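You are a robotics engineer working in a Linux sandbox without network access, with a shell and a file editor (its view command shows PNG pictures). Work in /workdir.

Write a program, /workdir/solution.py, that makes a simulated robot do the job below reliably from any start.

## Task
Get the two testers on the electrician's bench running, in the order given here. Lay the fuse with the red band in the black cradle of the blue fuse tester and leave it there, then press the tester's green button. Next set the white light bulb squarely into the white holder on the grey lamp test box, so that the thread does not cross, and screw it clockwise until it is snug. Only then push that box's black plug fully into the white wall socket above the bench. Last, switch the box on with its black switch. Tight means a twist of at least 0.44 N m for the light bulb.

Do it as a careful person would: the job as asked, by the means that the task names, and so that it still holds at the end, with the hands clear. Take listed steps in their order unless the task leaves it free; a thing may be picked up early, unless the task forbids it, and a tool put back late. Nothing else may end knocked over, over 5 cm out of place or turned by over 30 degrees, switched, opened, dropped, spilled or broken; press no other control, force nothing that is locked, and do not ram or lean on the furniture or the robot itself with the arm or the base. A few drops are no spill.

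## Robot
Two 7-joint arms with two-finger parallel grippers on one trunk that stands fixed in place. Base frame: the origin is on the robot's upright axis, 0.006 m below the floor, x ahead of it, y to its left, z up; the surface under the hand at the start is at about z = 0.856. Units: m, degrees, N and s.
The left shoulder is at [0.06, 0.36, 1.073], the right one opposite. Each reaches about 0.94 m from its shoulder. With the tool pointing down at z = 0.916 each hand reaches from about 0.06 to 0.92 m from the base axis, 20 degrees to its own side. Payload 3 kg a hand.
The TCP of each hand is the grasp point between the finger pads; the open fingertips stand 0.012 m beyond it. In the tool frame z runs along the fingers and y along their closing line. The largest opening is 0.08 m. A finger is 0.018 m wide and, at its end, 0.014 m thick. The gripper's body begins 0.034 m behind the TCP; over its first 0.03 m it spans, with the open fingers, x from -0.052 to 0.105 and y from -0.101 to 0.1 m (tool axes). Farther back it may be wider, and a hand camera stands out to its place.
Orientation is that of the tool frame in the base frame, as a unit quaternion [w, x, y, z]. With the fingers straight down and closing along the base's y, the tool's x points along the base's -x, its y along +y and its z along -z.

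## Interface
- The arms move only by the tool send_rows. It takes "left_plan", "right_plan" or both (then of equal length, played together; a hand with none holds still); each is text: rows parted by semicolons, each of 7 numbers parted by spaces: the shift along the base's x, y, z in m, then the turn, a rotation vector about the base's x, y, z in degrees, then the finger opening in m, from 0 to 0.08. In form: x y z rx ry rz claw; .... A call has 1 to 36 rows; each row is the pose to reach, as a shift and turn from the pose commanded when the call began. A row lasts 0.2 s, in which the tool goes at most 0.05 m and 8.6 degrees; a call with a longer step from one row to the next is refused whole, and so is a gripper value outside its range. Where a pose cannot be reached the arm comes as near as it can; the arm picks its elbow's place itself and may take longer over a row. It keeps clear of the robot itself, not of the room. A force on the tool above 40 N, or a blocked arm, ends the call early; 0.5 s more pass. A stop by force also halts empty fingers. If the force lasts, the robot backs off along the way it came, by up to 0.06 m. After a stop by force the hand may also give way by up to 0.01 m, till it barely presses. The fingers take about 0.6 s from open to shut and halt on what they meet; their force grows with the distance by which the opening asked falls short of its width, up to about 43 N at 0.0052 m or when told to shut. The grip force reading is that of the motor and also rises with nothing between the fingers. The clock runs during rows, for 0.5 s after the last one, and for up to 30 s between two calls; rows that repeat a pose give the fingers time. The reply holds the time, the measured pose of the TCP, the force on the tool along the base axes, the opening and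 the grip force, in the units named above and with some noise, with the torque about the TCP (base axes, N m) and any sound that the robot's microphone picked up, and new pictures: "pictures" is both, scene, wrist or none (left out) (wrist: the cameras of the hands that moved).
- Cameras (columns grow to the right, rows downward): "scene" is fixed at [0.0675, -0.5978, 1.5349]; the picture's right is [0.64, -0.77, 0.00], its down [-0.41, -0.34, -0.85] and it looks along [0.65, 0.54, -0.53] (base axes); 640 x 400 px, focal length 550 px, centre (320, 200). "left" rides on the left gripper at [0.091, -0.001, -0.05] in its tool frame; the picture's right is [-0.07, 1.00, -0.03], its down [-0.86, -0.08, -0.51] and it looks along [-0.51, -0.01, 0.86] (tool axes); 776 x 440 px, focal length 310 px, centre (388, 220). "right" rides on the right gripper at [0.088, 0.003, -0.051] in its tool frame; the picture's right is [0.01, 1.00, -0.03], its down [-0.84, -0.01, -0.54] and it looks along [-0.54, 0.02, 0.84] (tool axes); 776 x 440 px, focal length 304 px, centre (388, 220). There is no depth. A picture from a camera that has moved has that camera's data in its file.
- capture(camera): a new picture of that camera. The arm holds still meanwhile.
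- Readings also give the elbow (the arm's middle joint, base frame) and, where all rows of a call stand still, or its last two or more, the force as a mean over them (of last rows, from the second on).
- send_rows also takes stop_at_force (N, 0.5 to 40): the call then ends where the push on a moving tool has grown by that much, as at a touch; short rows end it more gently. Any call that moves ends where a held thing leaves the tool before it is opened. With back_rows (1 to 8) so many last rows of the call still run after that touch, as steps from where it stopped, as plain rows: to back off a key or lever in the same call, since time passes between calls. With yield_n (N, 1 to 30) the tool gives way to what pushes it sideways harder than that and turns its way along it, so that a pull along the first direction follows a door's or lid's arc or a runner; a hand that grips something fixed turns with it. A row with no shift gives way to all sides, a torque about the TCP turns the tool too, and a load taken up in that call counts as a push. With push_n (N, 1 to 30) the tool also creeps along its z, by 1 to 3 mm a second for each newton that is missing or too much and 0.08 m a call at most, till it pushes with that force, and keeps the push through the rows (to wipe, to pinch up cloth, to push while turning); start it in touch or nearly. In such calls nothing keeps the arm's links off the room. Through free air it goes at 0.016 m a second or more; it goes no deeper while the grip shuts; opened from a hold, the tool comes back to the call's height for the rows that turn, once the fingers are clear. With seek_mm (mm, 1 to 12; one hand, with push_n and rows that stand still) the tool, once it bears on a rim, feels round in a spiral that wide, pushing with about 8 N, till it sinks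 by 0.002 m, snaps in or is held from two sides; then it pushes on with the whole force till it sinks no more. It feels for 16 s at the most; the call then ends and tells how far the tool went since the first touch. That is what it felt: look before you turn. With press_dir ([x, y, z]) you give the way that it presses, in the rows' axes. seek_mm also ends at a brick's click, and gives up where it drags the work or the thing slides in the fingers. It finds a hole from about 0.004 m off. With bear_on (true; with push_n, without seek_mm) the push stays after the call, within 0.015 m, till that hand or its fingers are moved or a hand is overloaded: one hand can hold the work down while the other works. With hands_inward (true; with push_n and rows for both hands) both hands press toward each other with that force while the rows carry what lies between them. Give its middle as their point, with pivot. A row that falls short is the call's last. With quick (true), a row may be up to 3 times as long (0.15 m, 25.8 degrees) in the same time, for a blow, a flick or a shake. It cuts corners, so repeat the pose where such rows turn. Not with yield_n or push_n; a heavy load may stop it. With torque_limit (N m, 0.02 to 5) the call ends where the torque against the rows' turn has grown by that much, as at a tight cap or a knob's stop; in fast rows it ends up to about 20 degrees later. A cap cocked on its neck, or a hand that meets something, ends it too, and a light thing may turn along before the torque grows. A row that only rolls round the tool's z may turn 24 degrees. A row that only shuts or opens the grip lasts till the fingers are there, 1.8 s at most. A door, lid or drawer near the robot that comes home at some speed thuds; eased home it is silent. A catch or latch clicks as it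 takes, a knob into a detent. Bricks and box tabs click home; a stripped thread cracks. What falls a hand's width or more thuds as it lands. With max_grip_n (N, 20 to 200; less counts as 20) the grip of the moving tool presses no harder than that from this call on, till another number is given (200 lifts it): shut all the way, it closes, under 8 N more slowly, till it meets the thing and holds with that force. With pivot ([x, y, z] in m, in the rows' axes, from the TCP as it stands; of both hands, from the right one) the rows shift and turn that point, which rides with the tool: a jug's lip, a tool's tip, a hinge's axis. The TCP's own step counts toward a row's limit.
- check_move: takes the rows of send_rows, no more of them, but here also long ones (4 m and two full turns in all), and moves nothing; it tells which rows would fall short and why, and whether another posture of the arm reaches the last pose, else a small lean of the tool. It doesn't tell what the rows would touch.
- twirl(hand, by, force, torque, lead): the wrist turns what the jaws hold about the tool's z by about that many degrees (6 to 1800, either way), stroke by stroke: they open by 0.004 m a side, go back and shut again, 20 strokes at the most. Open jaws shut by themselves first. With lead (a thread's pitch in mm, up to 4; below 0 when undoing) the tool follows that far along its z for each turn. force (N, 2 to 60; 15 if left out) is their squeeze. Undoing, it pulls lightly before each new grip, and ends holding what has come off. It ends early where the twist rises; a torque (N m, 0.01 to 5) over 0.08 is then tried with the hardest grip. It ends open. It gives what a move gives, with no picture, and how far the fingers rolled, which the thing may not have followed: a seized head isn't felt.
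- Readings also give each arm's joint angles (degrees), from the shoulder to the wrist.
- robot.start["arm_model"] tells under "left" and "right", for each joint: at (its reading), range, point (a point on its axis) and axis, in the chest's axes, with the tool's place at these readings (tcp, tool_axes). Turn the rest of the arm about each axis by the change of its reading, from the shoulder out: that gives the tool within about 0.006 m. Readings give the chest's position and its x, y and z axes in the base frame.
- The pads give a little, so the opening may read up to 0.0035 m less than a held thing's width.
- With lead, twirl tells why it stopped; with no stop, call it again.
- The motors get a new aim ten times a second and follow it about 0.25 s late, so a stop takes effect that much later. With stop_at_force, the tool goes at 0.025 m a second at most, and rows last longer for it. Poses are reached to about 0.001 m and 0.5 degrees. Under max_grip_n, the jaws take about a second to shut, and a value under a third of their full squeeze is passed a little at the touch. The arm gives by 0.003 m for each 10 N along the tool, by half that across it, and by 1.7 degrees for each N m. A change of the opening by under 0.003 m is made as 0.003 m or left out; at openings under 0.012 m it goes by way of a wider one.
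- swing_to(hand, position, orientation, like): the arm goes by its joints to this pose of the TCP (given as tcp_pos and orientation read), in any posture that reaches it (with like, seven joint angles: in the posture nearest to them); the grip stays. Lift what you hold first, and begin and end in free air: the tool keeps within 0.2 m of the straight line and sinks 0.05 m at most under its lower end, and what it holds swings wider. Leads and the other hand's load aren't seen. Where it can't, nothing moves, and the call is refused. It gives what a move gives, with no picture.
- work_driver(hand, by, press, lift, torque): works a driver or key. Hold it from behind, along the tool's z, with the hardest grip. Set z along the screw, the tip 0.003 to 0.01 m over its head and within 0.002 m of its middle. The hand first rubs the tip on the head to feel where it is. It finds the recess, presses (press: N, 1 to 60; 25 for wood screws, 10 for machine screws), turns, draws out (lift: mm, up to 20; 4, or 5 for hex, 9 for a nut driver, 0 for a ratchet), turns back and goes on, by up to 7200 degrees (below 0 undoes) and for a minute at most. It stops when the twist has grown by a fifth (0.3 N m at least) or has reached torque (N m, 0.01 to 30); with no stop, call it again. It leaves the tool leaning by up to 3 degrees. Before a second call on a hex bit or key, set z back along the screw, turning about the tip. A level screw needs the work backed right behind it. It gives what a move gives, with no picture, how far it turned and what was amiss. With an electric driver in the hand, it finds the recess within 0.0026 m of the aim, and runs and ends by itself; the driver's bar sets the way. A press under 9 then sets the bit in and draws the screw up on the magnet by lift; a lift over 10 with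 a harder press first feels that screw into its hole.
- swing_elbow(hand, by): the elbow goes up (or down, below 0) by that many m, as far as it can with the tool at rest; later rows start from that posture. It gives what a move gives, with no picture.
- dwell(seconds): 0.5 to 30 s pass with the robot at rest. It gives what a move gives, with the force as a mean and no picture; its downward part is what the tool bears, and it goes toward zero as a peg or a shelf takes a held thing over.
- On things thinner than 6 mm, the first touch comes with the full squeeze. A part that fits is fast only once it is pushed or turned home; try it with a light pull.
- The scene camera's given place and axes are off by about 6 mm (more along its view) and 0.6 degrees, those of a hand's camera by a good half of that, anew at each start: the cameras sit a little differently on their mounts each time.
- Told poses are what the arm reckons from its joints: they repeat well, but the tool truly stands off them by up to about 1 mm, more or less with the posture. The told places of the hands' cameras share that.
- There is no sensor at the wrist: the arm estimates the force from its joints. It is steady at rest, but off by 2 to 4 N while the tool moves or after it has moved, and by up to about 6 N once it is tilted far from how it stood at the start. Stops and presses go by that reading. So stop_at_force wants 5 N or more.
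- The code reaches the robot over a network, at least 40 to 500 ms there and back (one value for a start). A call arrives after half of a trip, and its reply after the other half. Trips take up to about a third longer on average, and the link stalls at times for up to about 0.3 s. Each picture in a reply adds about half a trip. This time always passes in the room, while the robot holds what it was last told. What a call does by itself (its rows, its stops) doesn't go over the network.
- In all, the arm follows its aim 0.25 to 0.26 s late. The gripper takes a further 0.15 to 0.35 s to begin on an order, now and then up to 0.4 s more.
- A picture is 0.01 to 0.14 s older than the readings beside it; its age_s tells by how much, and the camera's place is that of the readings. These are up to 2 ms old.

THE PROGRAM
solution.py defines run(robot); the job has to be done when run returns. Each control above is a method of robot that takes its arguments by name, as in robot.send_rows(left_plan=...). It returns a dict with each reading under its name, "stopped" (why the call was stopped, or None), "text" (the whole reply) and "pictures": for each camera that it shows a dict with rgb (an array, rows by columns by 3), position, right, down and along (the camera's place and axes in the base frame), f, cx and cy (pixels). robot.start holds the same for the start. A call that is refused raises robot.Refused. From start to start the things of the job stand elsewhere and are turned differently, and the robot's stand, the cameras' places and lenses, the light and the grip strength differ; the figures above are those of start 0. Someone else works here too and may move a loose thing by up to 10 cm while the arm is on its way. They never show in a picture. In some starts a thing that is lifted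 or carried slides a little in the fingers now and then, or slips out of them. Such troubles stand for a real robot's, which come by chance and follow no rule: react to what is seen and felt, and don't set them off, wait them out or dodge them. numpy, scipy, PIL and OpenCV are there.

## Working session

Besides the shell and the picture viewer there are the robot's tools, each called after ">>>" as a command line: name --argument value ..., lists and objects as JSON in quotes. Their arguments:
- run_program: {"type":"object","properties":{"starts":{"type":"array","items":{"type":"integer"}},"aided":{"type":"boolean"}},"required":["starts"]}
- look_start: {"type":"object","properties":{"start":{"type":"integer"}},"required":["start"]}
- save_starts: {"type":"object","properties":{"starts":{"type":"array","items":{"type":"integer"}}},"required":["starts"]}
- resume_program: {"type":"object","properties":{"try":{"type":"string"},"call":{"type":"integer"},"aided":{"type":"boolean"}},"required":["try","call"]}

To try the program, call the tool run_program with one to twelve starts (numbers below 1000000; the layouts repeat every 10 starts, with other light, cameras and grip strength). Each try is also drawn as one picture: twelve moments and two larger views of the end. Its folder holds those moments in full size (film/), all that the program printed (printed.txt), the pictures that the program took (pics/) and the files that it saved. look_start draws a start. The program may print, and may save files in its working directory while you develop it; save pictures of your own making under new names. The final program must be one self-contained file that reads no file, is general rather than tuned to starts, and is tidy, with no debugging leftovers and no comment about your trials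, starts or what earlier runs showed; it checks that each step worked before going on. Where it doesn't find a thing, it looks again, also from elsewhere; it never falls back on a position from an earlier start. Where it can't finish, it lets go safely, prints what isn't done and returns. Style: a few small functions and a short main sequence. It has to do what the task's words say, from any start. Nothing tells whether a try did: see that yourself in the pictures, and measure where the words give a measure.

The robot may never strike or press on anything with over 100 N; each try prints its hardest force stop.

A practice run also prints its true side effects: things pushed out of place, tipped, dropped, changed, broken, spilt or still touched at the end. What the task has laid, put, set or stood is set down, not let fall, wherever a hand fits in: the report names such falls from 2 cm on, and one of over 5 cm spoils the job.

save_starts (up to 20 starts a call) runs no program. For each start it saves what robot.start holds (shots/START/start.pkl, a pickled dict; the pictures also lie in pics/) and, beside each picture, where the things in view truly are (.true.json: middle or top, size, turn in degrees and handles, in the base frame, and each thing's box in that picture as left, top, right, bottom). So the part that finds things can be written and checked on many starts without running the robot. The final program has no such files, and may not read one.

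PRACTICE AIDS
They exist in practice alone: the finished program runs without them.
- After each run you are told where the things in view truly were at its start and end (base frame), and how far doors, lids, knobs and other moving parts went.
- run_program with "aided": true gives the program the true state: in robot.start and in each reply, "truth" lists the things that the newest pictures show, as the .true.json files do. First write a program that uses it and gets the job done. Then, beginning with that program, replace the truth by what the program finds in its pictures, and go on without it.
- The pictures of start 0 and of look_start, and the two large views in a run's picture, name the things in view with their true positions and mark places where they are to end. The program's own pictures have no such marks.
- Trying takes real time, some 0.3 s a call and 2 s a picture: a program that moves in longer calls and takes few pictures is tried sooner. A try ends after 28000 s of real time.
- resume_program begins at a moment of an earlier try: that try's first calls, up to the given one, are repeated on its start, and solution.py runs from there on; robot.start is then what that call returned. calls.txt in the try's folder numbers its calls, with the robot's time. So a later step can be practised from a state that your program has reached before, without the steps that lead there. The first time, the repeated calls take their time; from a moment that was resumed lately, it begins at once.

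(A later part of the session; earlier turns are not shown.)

```bash
cd /workdir && ls -la . dev dev/src && cat dev/src/a_head.py dev/src/b_vision.py
```

```text
.:
total 52
drwxr-xr-x  7 agent agent  4096 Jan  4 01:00 .
drwxr-xr-x 22 root  root   4096 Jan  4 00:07 ..
drwxr-xr-x  3 agent agent  4096 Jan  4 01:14 dev
drwxr-xr-x  2 agent agent  4096 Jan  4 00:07 pics
drwxr-xr-x 14 agent agent  4096 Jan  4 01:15 runs
drwxr-xr-x 42 agent agent  4096 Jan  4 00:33 shots
-rw-r--r--  1 agent agent 18136 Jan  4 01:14 solution.py
drwxr-xr-x  3 agent agent  4096 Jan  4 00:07 start0

dev:
total 64
drwxr-xr-x 3 agent agent 4096 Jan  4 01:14 .
drwxr-xr-x 7 agent agent 4096 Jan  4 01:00 ..
-rw-r--r-- 1 agent agent 3283 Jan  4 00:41 base.py
-rw-r--r-- 1 agent agent 1158 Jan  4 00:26 common.py
-rw-r--r-- 1 agent agent 2146 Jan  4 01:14 dbg.py
-rw-r--r-- 1 agent agent 1351 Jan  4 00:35 e1.py
-rw-r--r-- 1 agent agent 1034 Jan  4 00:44 e2.py
-rw-r--r-- 1 agent agent 1009 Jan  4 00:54 e3.py
-rw-r--r-- 1 agent agent 1046 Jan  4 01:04 e4.py
-rw-r--r-- 1 agent agent 1815 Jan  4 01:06 e5.py
-rw-r--r-- 1 agent agent 1183 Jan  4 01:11 e6.py
-rw-r--r-- 1 agent agent 1699 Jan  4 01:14 e7.py
-rw-r--r-- 1 agent agent 2837 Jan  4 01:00 kin.py
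-rwxr-xr-x 1 agent agent  228 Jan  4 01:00 lg
-rw-r--r-- 1 agent agent  918 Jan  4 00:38 mont.py
drwxr-xr-x 2 agent agent 4096 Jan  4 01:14 src

dev/src:
total 28
drwxr-xr-x 2 agent agent  4096 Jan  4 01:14 .
drwxr-xr-x 3 agent agent  4096 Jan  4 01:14 ..
-rw-r--r-- 1 agent agent  3121 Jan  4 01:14 a_head.py
-rw-r--r-- 1 agent agent    70 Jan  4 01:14 b_vision.py
-rw-r--r-- 1 agent agent 11100 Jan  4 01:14 c_arm.py
"""Test a fuse, then fit a bulb into the lamp test box, plug the box in and switch it on.

Poses are 4 x 4 matrices in the base frame. Things are found by fitting their outlines
to the hand cameras' pictures; moves are chosen against a simple model of the room.
"""
from collections import namedtuple
from itertools import combinations, product

import cv2
import numpy as np
from scipy import ndimage
from scipy.optimize import least_squares
from scipy.spatial.transform import Rotation


class Failed(Exception):
    """An attempt at a step did not work."""


# ---------------------------------------------------------------- geometry

def pose(place=(0, 0, 0), axes=np.eye(3)):
    matrix = np.eye(4)
    matrix[:3, :3], matrix[:3, 3] = axes, place
    return matrix


def shift(x=0.0, y=0.0, z=0.0):
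    return pose((x, y, z))


def turn(x=0.0, y=0.0, z=0.0):
    """A turn by a rotation vector in degrees."""
    return pose(axes=cv2.Rodrigues(np.radians([x, y, z]))[0])


def lean(heading, pitch=0.0, roll=0.0):
    """The tool pointing down, its fingers raised by pitch toward the heading."""
    return turn(z=heading) @ turn(y=180 - pitch) @ turn(z=roll)


def place(frame):
    return frame[:3, 3]


def heading(vector):
    return np.degrees(np.arctan2(vector[1], vector[0]))


def apply(frame, points):
    return np.asarray(points) @ frame[:3, :3].T + frame[:3, 3]


def inverse(frame):
    return pose(-frame[:3, :3].T @ frame[:3, 3], frame[:3, :3].T)


def length(vectors):
    return np.linalg.norm(vectors, axis=-1)


def difference(start, end):
    """The shift and the rotation vector (degrees) that lead from start to end."""
    spin = Rotation.from_matrix(end[:3, :3] @ start[:3, :3].T).as_rotvec(degrees=True)
    return place(end) - place(start), spin


def line(poses, step=0.03, angle=8.0):
    """Closely spaced poses along straight lines through the given ones, the first left out."""
    path = []
    for start, end in zip(poses, poses[1:]):
        move, spin = difference(start, end)
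        count = int(max(length(move) / step, length(spin) / angle)) + 1
        path += [pose(place(start) + part * move, (turn(*part * spin) @ start)[:3, :3])
                 for part in np.arange(1, count + 1) / count]
    return path


def lattice(low, high, spacing=1.0):
    """Points that fill a block, its corners among them."""
    axes = [np.linspace(a, b, int((b - a) / spacing) + 2) for a, b in zip(low, high)]
    return np.array(list(product(*axes)))


def lathe(profile, sides=24):
    """Points on a body of revolution about z, from (radius, height) pairs."""
    angles = (np.arange(sides) + 0.5) * 2 * np.pi / sides
    return np.array([(r * np.cos(a), r * np.sin(a), z) for r, z in profile for a in angles])


def rounded(low, high, radius):
    """Points on the corners of a block with rounded edges."""
    middle, half = np.add(low, high) / 2, np.subtract(high, low) / 2
    octant = lattice((0, 0, 0), (1, 1, 1), 2)[1:]
    corner = half - radius + radius * octant / length(octant)[:, None]
    return np.vstack([middle + signs * corner for signs in product((-1, 1), repeat=3)])


class View:
    def __init__(self, picture, tool, width, error): pass
```

```bash
cd /workdir && cat dev/src/c_arm.py dev/e7.py dev/dbg.py dev/common.py dev/mont.py; ls runs shots
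```

```text
# ---------------------------------------------------------------- clearance

def balls(points, radius=0.0):
    return np.c_[points, np.full(len(points), radius)]


HAND = np.vstack([
    balls(lattice((-0.01, -0.092, -0.1), (0.01, 0.092, -0.044), 0.024), 0.009),
    balls(lattice((-0.052, -0.016, -0.085), (-0.032, 0.016, -0.044))),
    balls([(0.093, 0, -0.068), (0.06, 0, -0.085)], 0.021),
    balls([(-0.04, -0.04, -0.127), (-0.055, -0.055, -0.127)], 0.028),
    balls([(0, 0, z) for z in np.linspace(-0.265, -0.125, 6)], 0.048)])
FINGER_TIP = lattice((-0.009, 0, -0.012), (0.009, 0.014, 0.012))
FINGER_ROOT = lattice((-0.01, 0.008, -0.04), (0.01, 0.026, -0.02))


def fingers(opening, shape):
    one = shape + (0, opening / 2, 0)
    return [one, one * (1, -1, 1)]


def hand_balls(path, opening):
    shape = np.vstack([HAND, balls(np.vstack(fingers(opening, FINGER_ROOT)))])
    return np.vstack([np.c_[apply(tool, shape[:, :3]), shape[:, 3]] for tool in path])


def clearance(spheres, blocks):
    """The smallest gap between spheres (x, y, z, radius) and blocks (frame, low, high)."""
    gaps = [1.0]
    for frame, low, high in blocks:
        local = apply(inverse(frame), spheres[:, :3])
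        out = np.maximum(low - local, local - high)
        gaps.append(np.min(length(np.maximum(out, 0)) + np.minimum(out.max(1), 0) - spheres[:, 3]))
    return min(gaps)


def hand_clearance(path, opening, blocks):
    """The gap that the hand keeps along a path; the fingertips may come closer."""
    tips = np.vstack(fingers(opening, FINGER_TIP))
    tips = balls(np.vstack([apply(tool, tips) for tool in path]))
    return min(clearance(hand_balls(path, opening), blocks), 4 * clearance(tips, blocks))


# ---------------------------------------------------------------- arms

Option = namedtuple("Option", "cost poses opening")
EASY_POSTURE = np.radians([0, 20, 0, 100, 0, 55, 0])
POSTURE_SPREAD = np.radians([50, 20, 60, 20, 150, 40, 170])


class Chain:
    """An arm's kinematics; joint angles are in radians."""

    def __init__(self, model, chest):
        self.zero = np.radians(model["at"])
        self.low, self.high = np.radians(model["range"]).T
        self.points = apply(chest, model["point"])
        self.axes = np.array(model["axis"]) @ chest[:3, :3].T
        self.axes /= length(self.axes)[:, None]
        self.tool = chest @ pose(model["tcp"], np.transpose(model["tool_axes"]))

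    def forward(self, joints):
        """The tool's pose, a point on each joint's axis, and the axes."""
        frame, points, axes = np.eye(4), [], []
        for point, axis, angle in zip(self.points, self.axes, joints - self.zero):
            points.append(apply(frame, point))
            axes.append(frame[:3, :3] @ axis)
            spin = cv2.Rodrigues(axis * angle)[0]
            frame = frame @ pose(point - spin @ point, spin)
        return frame @ self.tool, np.array(points), np.array(axes)

    def solve(self, goal, joints, rounds=30):
        """A posture near the given one that reaches the goal, or None."""
        for _ in range(rounds):
            tool, points, axes = self.forward(joints)
            move, spin = difference(tool, goal)
            error = np.r_[move, np.radians(spin)]
            if length(error) < 5e-4:
                return joints
            jacobian = np.c_[np.cross(axes, place(tool) - points), axes].T
            change = jacobian.T @ np.linalg.solve(jacobian @ jacobian.T + 1e-4 * np.eye(6), error)
            joints = joints + change / max(1, np.abs(change).max() / 0.4)
            joints = np.clip(joints, self.low + 0.06, self.high - 0.06)
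        return None

    def follow(self, path, joints):
        """The postures that the arm passes along a path, or None if it can't follow it."""
        postures = [joints]
        for goal in path:
            joints = self.solve(goal, joints, rounds=8)
            if joints is None or np.abs(joints - postures[-1]).max() > 0.5:
                return None
            postures.append(joints)
        return np.array(postures)

    def limbs(self, joints):
        """Spheres round the elbow, the forearm and the wrist."""
        _, points, axes = self.forward(joints)
        elbow, wrist = points[3], points[5]
        forearm = np.linspace(elbow, wrist, 6)
        return np.vstack([balls(forearm, 0.075), balls(wrist + np.outer((-0.07, 0.07), axes[5]), 0.055)])

    def strain(self, postures):
        """A cost that grows near joint limits, near full stretch and with joint travel."""
        slack = np.minimum(postures - self.low, self.high - postures).min(0)
        slack[3] = min(slack[3], postures[:, 3].min() - 0.6)
        awkward = np.abs(postures - EASY_POSTURE)[:, [0, 2, 4]].mean()
        travel = np.abs(np.diff(postures, axis=0)).sum()
        return 3 * np.maximum(0.3 - slack, 0).sum() + 0.5 * awkward + 0.03 * travel


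class Arm:
    """One arm with its gripper and its camera."""

    def __init__(self, robot, side):
        self.robot, self.side = robot, side
        chest = pose(robot.start["chest position"], np.transpose(robot.start["chest axes"]))
        self.chain = Chain(robot.start["arm_model"][side], chest)
        self.random = np.random.default_rng(0)
        self.camera_error = np.eye(4)
        self.opening = 0.08
        self.sounds = ""
        self.read(robot.start)

    def read(self, reply):
        """Take over the readings of a reply; tell whether its call ran to its end."""
        w, x, y, z = reply[self.side + "_orientation"]
        self.tool = pose(reply[self.side + "_tcp_pos"], Rotation.from_quat([x, y, z, w]).as_matrix())
        self.joints = np.radians(reply[self.side + "_joint angles"])
        self.width = reply[self.side + "_gripper_width"]
        self.force = np.array(reply[self.side + "_contact_force"])
        self.moment = np.array(reply[self.side + "_moment"])
        self.sounds += str(reply.get("heard", ""))
        return not reply["stopped"]

    def play(self, path, **limits):
        for first in range(0, len(path), 36):
            rows = [np.r_[(*difference(self.tool, goal), self.opening)] for goal in path[first:first + 36]]
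            plan = "; ".join(" ".join(f"{value:.5f}" for value in row) for row in rows)
            if not self.read(self.robot.send_rows(**{self.side + "_plan": plan}, **limits)):
                return False
        return True

    def move(self, *poses, step=0.03, angle=7.0):
        """Go through the poses in straight lines."""
        if not self.play(line([self.tool, *poses], step, angle)):
            raise Failed(f"the {self.side} hand was stopped on its way")

    def feel(self, goal, force, step=0.002):
        """Go slowly toward the goal; tell whether a touch ended the move."""
        return not self.play(line([self.tool, goal], step), stop_at_force=force)

    def grip(self, opening):
        self.opening = opening
        self.play([self.tool] * 4)
        return self.width

    def look(self):
        picture = self.robot.capture(camera=self.side)["pictures"][self.side]
        return View(picture, self.tool, self.width, self.camera_error)

    def body(self, postures):
        """Spheres round the hand and the arm in these postures."""
        path = [self.chain.forward(joints)[0] for joints in postures]
        return np.vstack([hand_balls(path, self.width), balls([place(tool) for tool in path], 0.015),
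                          *map(self.chain.limbs, postures)])

    def postures(self, goal):
        """Various postures that reach the goal."""
        seeds = EASY_POSTURE + POSTURE_SPREAD * self.random.uniform(-1, 1, (12, 7))
        found = (self.chain.solve(goal, seed) for seed in [self.joints, EASY_POSTURE, *seeds])
        return [joints for joints in found if joints is not None]

    def choose(self, options, blocks, from_here=False, wanted=0.02):
        """The best option that is in reach and keeps clear, with the posture to begin it in."""
        ranked = []
        for option in options:
            poses = [self.tool, *option.poses] if from_here else option.poses
            path = line(poses) if from_here else [poses[0], *line(poses)]
            gap = hand_clearance(path, option.opening, blocks)
            if gap > 0.1 * wanted:
                ranked.append((option.cost + 3 * max(0, 1 - gap / wanted) ** 2, option, path))
        best, best_cost, tried = None, np.inf, 0
        for cost, option, path in sorted(ranked, key=lambda entry: entry[0]):
            tried += best is not None
            if cost + 0.4 > best_cost or tried > 12:
                break
            for start in [self.joints] if from_here else self.postures(path[0]):
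                postures = self.chain.follow(path, start)
                if postures is None:
                    continue
                total = cost + self.chain.strain(postures) + 0.03 * np.abs(start - self.joints).sum()
                if total < best_cost and clearance(np.vstack([*map(self.chain.limbs, postures)]), blocks) > 0.005:
                    best, best_cost = (option, start), total
        if best is None:
            raise Failed(f"the {self.side} hand finds no clear way")
        return best

    def route(self, goal, blocks):
        """Postures between which the joints can swing freely, from here to the goal posture."""
        ends = (self.joints, goal)
        needed = min(0.025, *(clearance(self.body([joints]), blocks) - 0.004 for joints in ends))
        for attempt in range(80):
            stops = []
            for joints in ends if attempt else ():
                reach = min(1, 0.2 + attempt / 15)
                aside = reach * self.random.uniform((-0.35, -0.15, 0), (0, 0.15, 0.25))
                stops.append(self.chain.solve(shift(*aside) @ self.chain.forward(joints)[0], joints))
            stops = [self.joints, *(joints for joints in stops if joints is not None), goal]
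            if clearance(self.body(joint_line(stops, 0.06)), blocks) >= needed:
                return joint_line(stops, 0.9)
        raise Failed(f"the {self.side} arm finds no clear way")

    def begin(self, options, blocks, wanted=0.02):
        """Choose one of the options and swing to its first pose."""
        option, posture = self.choose(options, blocks, wanted=wanted)
        for joints in self.route(posture, blocks):
            tool = self.chain.forward(joints)[0]
            x, y, z, w = Rotation.from_matrix(tool[:3, :3]).as_quat().tolist()
            if not self.read(self.robot.swing_to(hand=self.side, position=place(tool).tolist(),
                                                 orientation=[w, x, y, z], like=np.degrees(joints).tolist())):
                raise Failed(f"the {self.side} arm was stopped on its way")
        if option.opening != self.opening:
            self.grip(option.opening)
        return option


def joint_line(stops, step):
    """Postures at most a step apart through the given ones, the first left out."""
    return [joints for start, end in zip(stops, stops[1:])
            for joints in np.linspace(start, end, int(np.abs(end - start).max() / step) + 2)[1:]]


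def viewpoint(target,head,pitch,distance):
    return target@lean(head,pitch)@shift(0.42*distance-0.09,0,0.05-0.91*distance)
def run(robot):
    L,R=Arm(robot,'left'),Arm(robot,'right')
    so=TRUTH['lamp test box socket']; W=pose(so['centre'])@turn(z=so['yaw']+90)@shift(z=-0.17)
    blocks=[(W,np.array(a),np.array(b)) for a,b in [((-0.6,-0.4,-0.5),(0.1,1.0,0.11)),((0.02,-1,-1),(1,2,2)),((-2,-1,-1),(1,-0.5,2)),((-0.2,0.135,0.35),(0.1,0.77,0.64))]]
    def look(arm,p,head,pitch,d,tag):
        T=pose(p,W[:3,:3]); SPY.tag=tag
        arm.begin([Option(abs(a)/30+b/30+c*15,[viewpoint(T,head+a,pitch+b,d+c)],0.08) for a in(0,-15,15) for b in (0,15,30,45) for c in (0,0.05)],blocks,0.03); arm.look()
    for arm,y in((L,0.36),(R,-0.42)):
        SPY.tag='park'; arm.move(shift(0.36,y,1.25)@lean(-25 if y>0 else 0,15)); arm.look()
    for arm,y,py in((L,0.55,0.36),(R,0.15,-0.42)):
        for x,head,pitch,d in((-0.35,0,-5,0.42),(-0.35,-55,5,0.34),(-0.4,-70,-25,0.32),(-0.45,0,-28,0.32),(-0.4,70,-25,0.32),(-0.35,55,5,0.34),(-0.3,0,20,0.36)):
            look(arm,apply(W,(x,y,0)),head,pitch,d,'survey')
        blocks[0][2][2]=0.07
        for n in (['red fuse','fuse cradle'] if arm is L else ['light bulb','lamp test box','lamp test box plug','lamp test box socket']):
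            t=TRUTH.get(n)
            if t is None: log('no truth',n); continue
            p=np.array(t.get('centre') or t['top'])
            if n=='lamp test box': p=apply(pose(p)@turn(z=t['yaw']),(-0.04,0,0.047))
            for head in(-35,35): look(arm,p,head,40 if 'socket' in n else 20 if 'bulb' in n else 0,0.2,n)
        blocks[0][2][2]=0.11
        arm.begin([Option(0,[shift(0.36,py,1.25)@lean(0)],0.08)],blocks)

# ---- debug hooks (development only)
import pickle, builtins, time
np.set_printoptions(precision=4,suppress=True,linewidth=200)
LOG=[]; TRUTH={}
def log(*a):
    with open('log.txt','a') as f: builtins.print(*a,file=f)
class Spy:
    def __init__(s,robot):
        s.r=robot; s.start=robot.start; s.Refused=robot.Refused; s.n=0; s.last=robot.start; s.tag=''
        s.truth(robot.start)
        if 'arm_model' not in s.start: s.start['arm_model']=pickle.load(open('/workdir/shots/0/start.pkl','rb'))['arm_model']
        for c,p in robot.start.get('pictures',{}).items(): s.keep(c,p)
    def truth(s,r):
        for t in r.get('truth') or []: TRUTH[t['name']]=t
    def keep(s,c,p):
        e=dict(p); e.update(side=c,tag=f'{s.n} {s.tag}',truth=dict(TRUTH),reply={k:v for k,v in s.last.items() if k not in('pictures','truth','text')}); LOG.append(e)
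    def __getattr__(s,name):
        def call(**kw):
            s.n+=1
            try: r=getattr(s.r,name)(**kw)
            except s.Refused as e: log(s.n,name,'REFUSED',e,kw if name!='send_rows' else ''); raise
            s.truth(r)
            if 't' in r: s.last=r
            for c,p in r.get('pictures',{}).items(): s.keep(c,p); log(f'.{s.n} picture {len(LOG)-1}')
            if 't' in r:
                side=kw.get('hand') or ('left' if 'left_plan' in kw else 'right')
                q=np.array(r[side+'_joint angles'])
                lim={k:v for k,v in kw.items() if k not in('left_plan','right_plan','hand','position','orientation','like')}
                log(('!' if r['stopped'] or r.get('heard') else '.')+str(s.n),name,side[0],'t',r['t'],r[side+'_tcp_pos'],'F',r[side+'_contact_force'],'M',r[side+'_moment'],'w',r[side+'_gripper_width'],'q',q.round().astype(int).tolist(),
                    'dq %.1f'%np.abs(q-kw['like']).max() if 'like' in kw else '',lim or '',r.get('heard',''),(r['stopped'] or '')[:130])
            return r
        return call
_run=run
def run(robot):
    global SPY
    SPY=Spy(robot); t=time.process_time()
    try: _run(SPY)
    finally:
        pickle.dump(LOG,open('log.pkl','wb')); log('cpu',round(time.process_time()-t),'pictures',len(LOG))
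import pickle, json, numpy as np, cv2, glob, os
def load(s):
    return pickle.load(open(f'/workdir/shots/{s}/start.pkl','rb'))
def truth(s):
    T={}
    for c in ('scene','left','right'):
        for t in json.load(open(f'/workdir/shots/{s}/pics/000_{c}.true.json'))['things']:
            T[t['name']]=t
    return T
def save(name,rgb):
    cv2.imwrite(name,cv2.cvtColor(rgb,cv2.COLOR_RGB2BGR))
def ray(p,u,v):
    d=np.array(p['along'])+np.array(p['right'])*(u-p['cx'])/p['f']+np.array(p['down'])*(v-p['cy'])/p['f']
    return d/np.linalg.norm(d)
def onz(p,u,v,z):
    d=ray(p,u,v); o=np.array(p['position']); return o+d*(z-o[2])/d[2]
def proj(p,X):
    d=np.asarray(X)-p['position']; z=d@np.array(p['along'])
    return np.stack([p['cx']+p['f']*(d@np.array(p['right']))/z,p['cy']+p['f']*(d@np.array(p['down']))/z],-1)
def tri(obs):
    A=np.zeros((3,3));b=np.zeros(3)
    for p,u,v in obs:
        d=ray(p,u,v);M=np.eye(3)-np.outer(d,d);A+=M;b+=M@p['position']
    return np.linalg.solve(A,b)
def Rz(a):
    a=np.radians(a);c,s=np.cos(a),np.sin(a);return np.array([[c,-s,0],[s,c,0],[0,0,1]])
np.set_printoptions(precision=4,suppress=True,linewidth=200)
import sys; sys.path.insert(0,'/workdir/dev')
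from common import *
def lastrun(s=None):
    return sorted(glob.glob('/workdir/runs/*_start%s'%('*' if s is None else s)),key=lambda p:int(os.path.basename(p).split('_')[0]))[-1]
def grid(ims,cols):
    h=max(i.shape[0] for i in ims); w=max(i.shape[1] for i in ims)
    out=np.zeros((h*((len(ims)+cols-1)//cols),w*cols,3),np.uint8)
    for k,i in enumerate(ims): out[k//cols*h:k//cols*h+i.shape[0],k%cols*w:k%cols*w+i.shape[1]]=i
    return out
if __name__=='__main__':
    run=glob.glob('/workdir/runs/%s*'%sys.argv[1])[0]
    L=pickle.load(open(run+'/log.pkl','rb'))
    idx=[int(a) for a in sys.argv[2:]] or range(len(L))
    ims=[]
    for i in idx:
        im=L[i]['rgb']; im=(im[::-1,::-1] if L[i]['side']!='scene' else im).copy()
        cv2.putText(im,f"{i} {L[i]['tag']}",(5,im.shape[0]-8),0,0.6,(255,255,0),1); ims.append(im)
    save('/tmp/m.png',grid(ims,2))
runs:
002_start4
004_start0
005_start5
006_start5
007_start5
008_start5
009_start5
010_start0
011_start0
012_start0
013_start9
014_start4

shots:
0
1
10
1020
1022
11
12
123457
13
14
15
16
17
18
19
2
21
23
24
26
27
28
3
31
33
34
36
37
38
4
48
5
500025
58
6
7
777774
8
9
999999
```

```bash
cd /workdir && python3 dev/mont.py 014 3 4 5 8 11 12 13 14 && cp /tmp/m.png /tmp/m1.png && python3 dev/mont.py 014 15 16 17 20 22 23 24 25; cat runs/014_start4/log.txt | grep -v picture | tail -50 | cut -c1-200
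```

```text
.1 send_rows l t 2.4 [0.3597, 0.3599, 1.2495] F [0.3, -0.1, 1.3] M [0.03, 0.03, 0.11] w 0.0801 q [14, -56, -11, 141, -4, 80, -18]    
.3 send_rows r t 6.0 [0.3598, -0.4198, 1.2495] F [1.2, 0.9, 1.8] M [0.28, 0.52, 0.3] w 0.0801 q [4, -56, -10, 141, -8, 79, -2]    
.5 swing_to l t 9.2 [0.511, 0.1856, 1.1782] F [-0.2, 2.5, 0.6] M [-0.23, -0.08, -0.06] w 0.0801 q [12, -12, 7, 115, 4, 81, 24] dq 0.6   
.7 swing_to l t 11.8 [0.519, 0.2153, 1.1354] F [0.9, -0.1, -0.3] M [-0.14, 0.09, -0.15] w 0.0801 q [9, -14, 7, 124, 5, 70, -9] dq 1.1   
.8 swing_to l t 13.8 [0.5187, 0.2495, 1.0945] F [-0.1, 0.6, 0.6] M [-0.03, -0.06, -0.02] w 0.0801 q [4, -16, 8, 134, 6, 59, -41] dq 0.8   
.10 swing_to l t 16.6 [0.5434, 0.1311, 1.0775] F [1.6, 1.9, 0.3] M [-0.22, 0.04, -0.07] w 0.0801 q [23, 10, 8, 102, -15, 89, -30] dq 1.8   
.12 swing_to l t 19.2 [0.5102, 0.1584, 1.0822] F [2.6, 2.5, -0.5] M [-0.27, 0.22, -0.06] w 0.0801 q [20, 0, 6, 114, -4, 82, -3] dq 0.9   
.13 swing_to l t 21.1 [0.4783, 0.1834, 1.085] F [1.9, 2.4, -1.3] M [-0.23, 0.23, -0.05] w 0.0801 q [17, -10, 3, 126, 6, 76, 23] dq 2.4   
.15 swing_to l t 24.0 [0.5341, 0.2467, 1.0778] F [2.1, 0.9, 0.9] M [-0.06, 0.24, -0.12] w 0.0801 q [8, -8, -2, 128, 26, 67, 68] dq 2.2   
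.17 swing_to l t 26.8 [0.5299, 0.1261, 1.0939] F [0.9, 1.4, -0.8] M [-0.16, 0.07, -0.02] w 0.0801 q [8, -5, 20, 121, -4, 64, 89] dq 4.8   
.19 swing_to l t 29.3 [0.4996, 0.1534, 1.0888] F [2.1, 0.3, 0.6] M [-0.19, 0.22, 0.1] w 0.0801 q [10, -16, 17, 136, -5, 52, 62] dq 0.3   
.20 swing_to l t 31.1 [0.4654, 0.1824, 1.0804] F [0.5, -2.8, 0.0] M [0.23, 0.1, 0.13] w 0.0801 q [12, -28, 13, 150, -6, 40, 35] dq 0.2   
.22 swing_to l t 33.6 [0.4134, 0.073, 0.981] F [-0.3, 0.7, -0.5] M [-0.21, 0.0, -0.08] w 0.0801 q [26, -9, 13, 143, 3, 46, 6] dq 0.4   
.24 swing_to l t 36.4 [0.4135, 0.0764, 0.981] F [0.2, 2.1, 1.8] M [-0.28, 0.02, -0.04] w 0.0801 q [22, -9, 16, 143, 4, 45, 41] dq 2.4   
.25 swing_to l t 38.3 [0.4137, 0.0802, 0.9807] F [0.6, 0.1, -0.8] M [0.06, 0.09, -0.08] w 0.0801 q [23, -10, 15, 144, 3, 45, 76] dq 0.9   
.27 swing_to l t 41.4 [0.4608, 0.1709, 0.9973] F [-0.9, 0.1, -1.5] M [-0.06, -0.1, 0.04] w 0.0801 q [16, -12, 9, 144, 2, 48, 29] dq 2.0   
.28 swing_to l t 43.6 [0.4853, 0.2684, 1.0138] F [1.6, -0.2, 1.6] M [-0.04, 0.09, 0.06] w 0.0801 q [6, -15, 6, 144, 2, 51, -19] dq 0.9   
.30 swing_to l t 46.4 [0.4848, 0.271, 1.0141] F [1.0, 1.3, -1.2] M [-0.12, 0.14, -0.08] w 0.0801 q [6, -15, 6, 144, 2, 51, 16] dq 1.6   
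.31 swing_to l t 48.4 [0.4845, 0.2744, 1.0136] F [1.4, 1.0, -0.3] M [0.03, 0.28, -0.12] w 0.0801 q [7, -15, 4, 144, 1, 51, 50] dq 1.6   
.33 swing_to l t 51.4 [0.3595, 0.3601, 1.2499] F [0.2, -1.3, -0.5] M [0.05, -0.03, -0.12] w 0.0801 q [0, -46, 0, 132, 0, 93, 0] dq 0.3   
.34 swing_to r t 54.1 [0.5452, -0.2122, 1.1784] F [1.8, -3.0, 2.1] M [0.42, 0.42, 0.45] w 0.0801 q [14, -7, 3, 110, 1, 82, 11] dq 0.3   
.36 swing_to r t 56.9 [0.5534, -0.1812, 1.1357] F [2.1, -0.1, 2.6] M [0.17, 0.23, 0.39] w 0.0801 q [14, -5, 7, 115, -2, 72, 44] dq 0.3   
.37 swing_to r t 58.8 [0.5539, -0.1491, 1.0935] F [2.1, -0.5, 1.5] M [0.31, 0.46, 0.45] w 0.0801 q [14, -4, 10, 120, -5, 63, 77] dq 0.9   
.39 swing_to r t 61.3 [0.5779, -0.267, 1.0773] F [0.7, -0.8, 2.6] M [0.25, 0.38, 0.42] w 0.0801 q [4, 1, -2, 116, 24, 74, 58] dq 0.2   
.41 swing_to r t 64.6 [0.5138, -0.2148, 1.085] F [0.7, -1.3, 2.2] M [0.31, 0.09, 0.19] w 0.0801 q [11, -5, 6, 120, 3, 77, 11] dq 4.6   
.43 swing_to r t 67.7 [0.5684, -0.1519, 1.0774] F [1.9, 0.7, 0.4] M [0.12, 0.09, -0.03] w 0.0801 q [17, 11, 12, 103, -20, 86, -41] dq 2.4   
.45 swing_to r t 71.0 [0.5651, -0.2711, 1.0936] F [-0.2, -1.8, 2.3] M [0.25, 0.25, 0.4] w 0.0801 q [6, -9, 3, 126, 5, 60, -54] dq 0.5   
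.47 swing_to r t 74.5 [0.5352, -0.2423, 1.0878] F [0.6, -1.6, 2.0] M [0.38, 0.28, 0.44] w 0.0801 q [8, -16, 6, 137, 2, 48, -20] dq 0.3   
.48 swing_to r t 76.5 [0.5005, -0.2166, 1.0801] F [0.7, -1.1, 2.3] M [0.2, 0.19, 0.36] w 0.0801 q [9, -24, 10, 148, -1, 36, 15] dq 0.8   
.50 swing_to r t 79.2 [0.5736, -0.0991, 1.0722] F [-0.9, 0.1, 3.0] M [0.09, 0.11, 0.42] w 0.0801 q [20, -1, 9, 124, -13, 45, 48] dq 2.5   
.51 swing_to r t 81.3 [0.6196, 0.0229, 1.0197] F [-1.2, 1.0, 2.6] M [0.19, 0.14, 0.4] w 0.0801 q [35, 22, 4, 99, -25, 54, 82] dq 0.3   
.53 swing_to r t 84.3 [0.6184, 0.0054, 1.0147] F [-0.5, 0.8, 1.4] M [0.18, 0.35, 0.39] w 0.0801 q [23, 18, 12, 107, -14, 43, 37] dq 1.8   
.54 swing_to r t 86.5 [0.6238, -0.0226, 1.0199] F [0.3, -1.7, 2.8] M [0.31, 0.54, 0.41] w 0.0801 q [15, 14, 16, 115, 0, 31, -10] dq 0.7   
.56 swing_to r t 88.8 [0.5919, -0.0428, 1.1061] F [0.1, 0.5, 2.6] M [0.12, 0.45, 0.35] w 0.0801 q [13, 2, 17, 118, 5, 41, -12] dq 1.0   
.57 swing_to r t 90.8 [0.5952, -0.0037, 1.0852] F [-0.2, 0.1, 2.0] M [0.16, -0.03, 0.44] w 0.0801 q [26, 9, 10, 110, -12, 48, 25] dq 0.7   
.58 swing_to r t 92.9 [0.6035, 0.0333, 1.0719] F [-0.3, -1.0, 1.2] M [0.09, 0.2, 0.42] w 0.0801 q [40, 16, 1, 101, -30, 55, 62] dq 1.2   
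.59 swing_to r t 94.9 [0.61, 0.0802, 1.0799] F [-2.4, 0.6, 2.7] M [0.06, -0.05, 0.19] w 0.0801 q [54, 24, -7, 93, -48, 62, 100] dq 1.6   
.60 swing_to r t 97.1 [0.7498, 0.0639, 1.0499] F [-0.9, 2.3, 1.4] M [-0.14, 0.3, 0.22] w 0.0801 q [44, 44, -8, 66, -42, 60, 88] dq 0.8   
```

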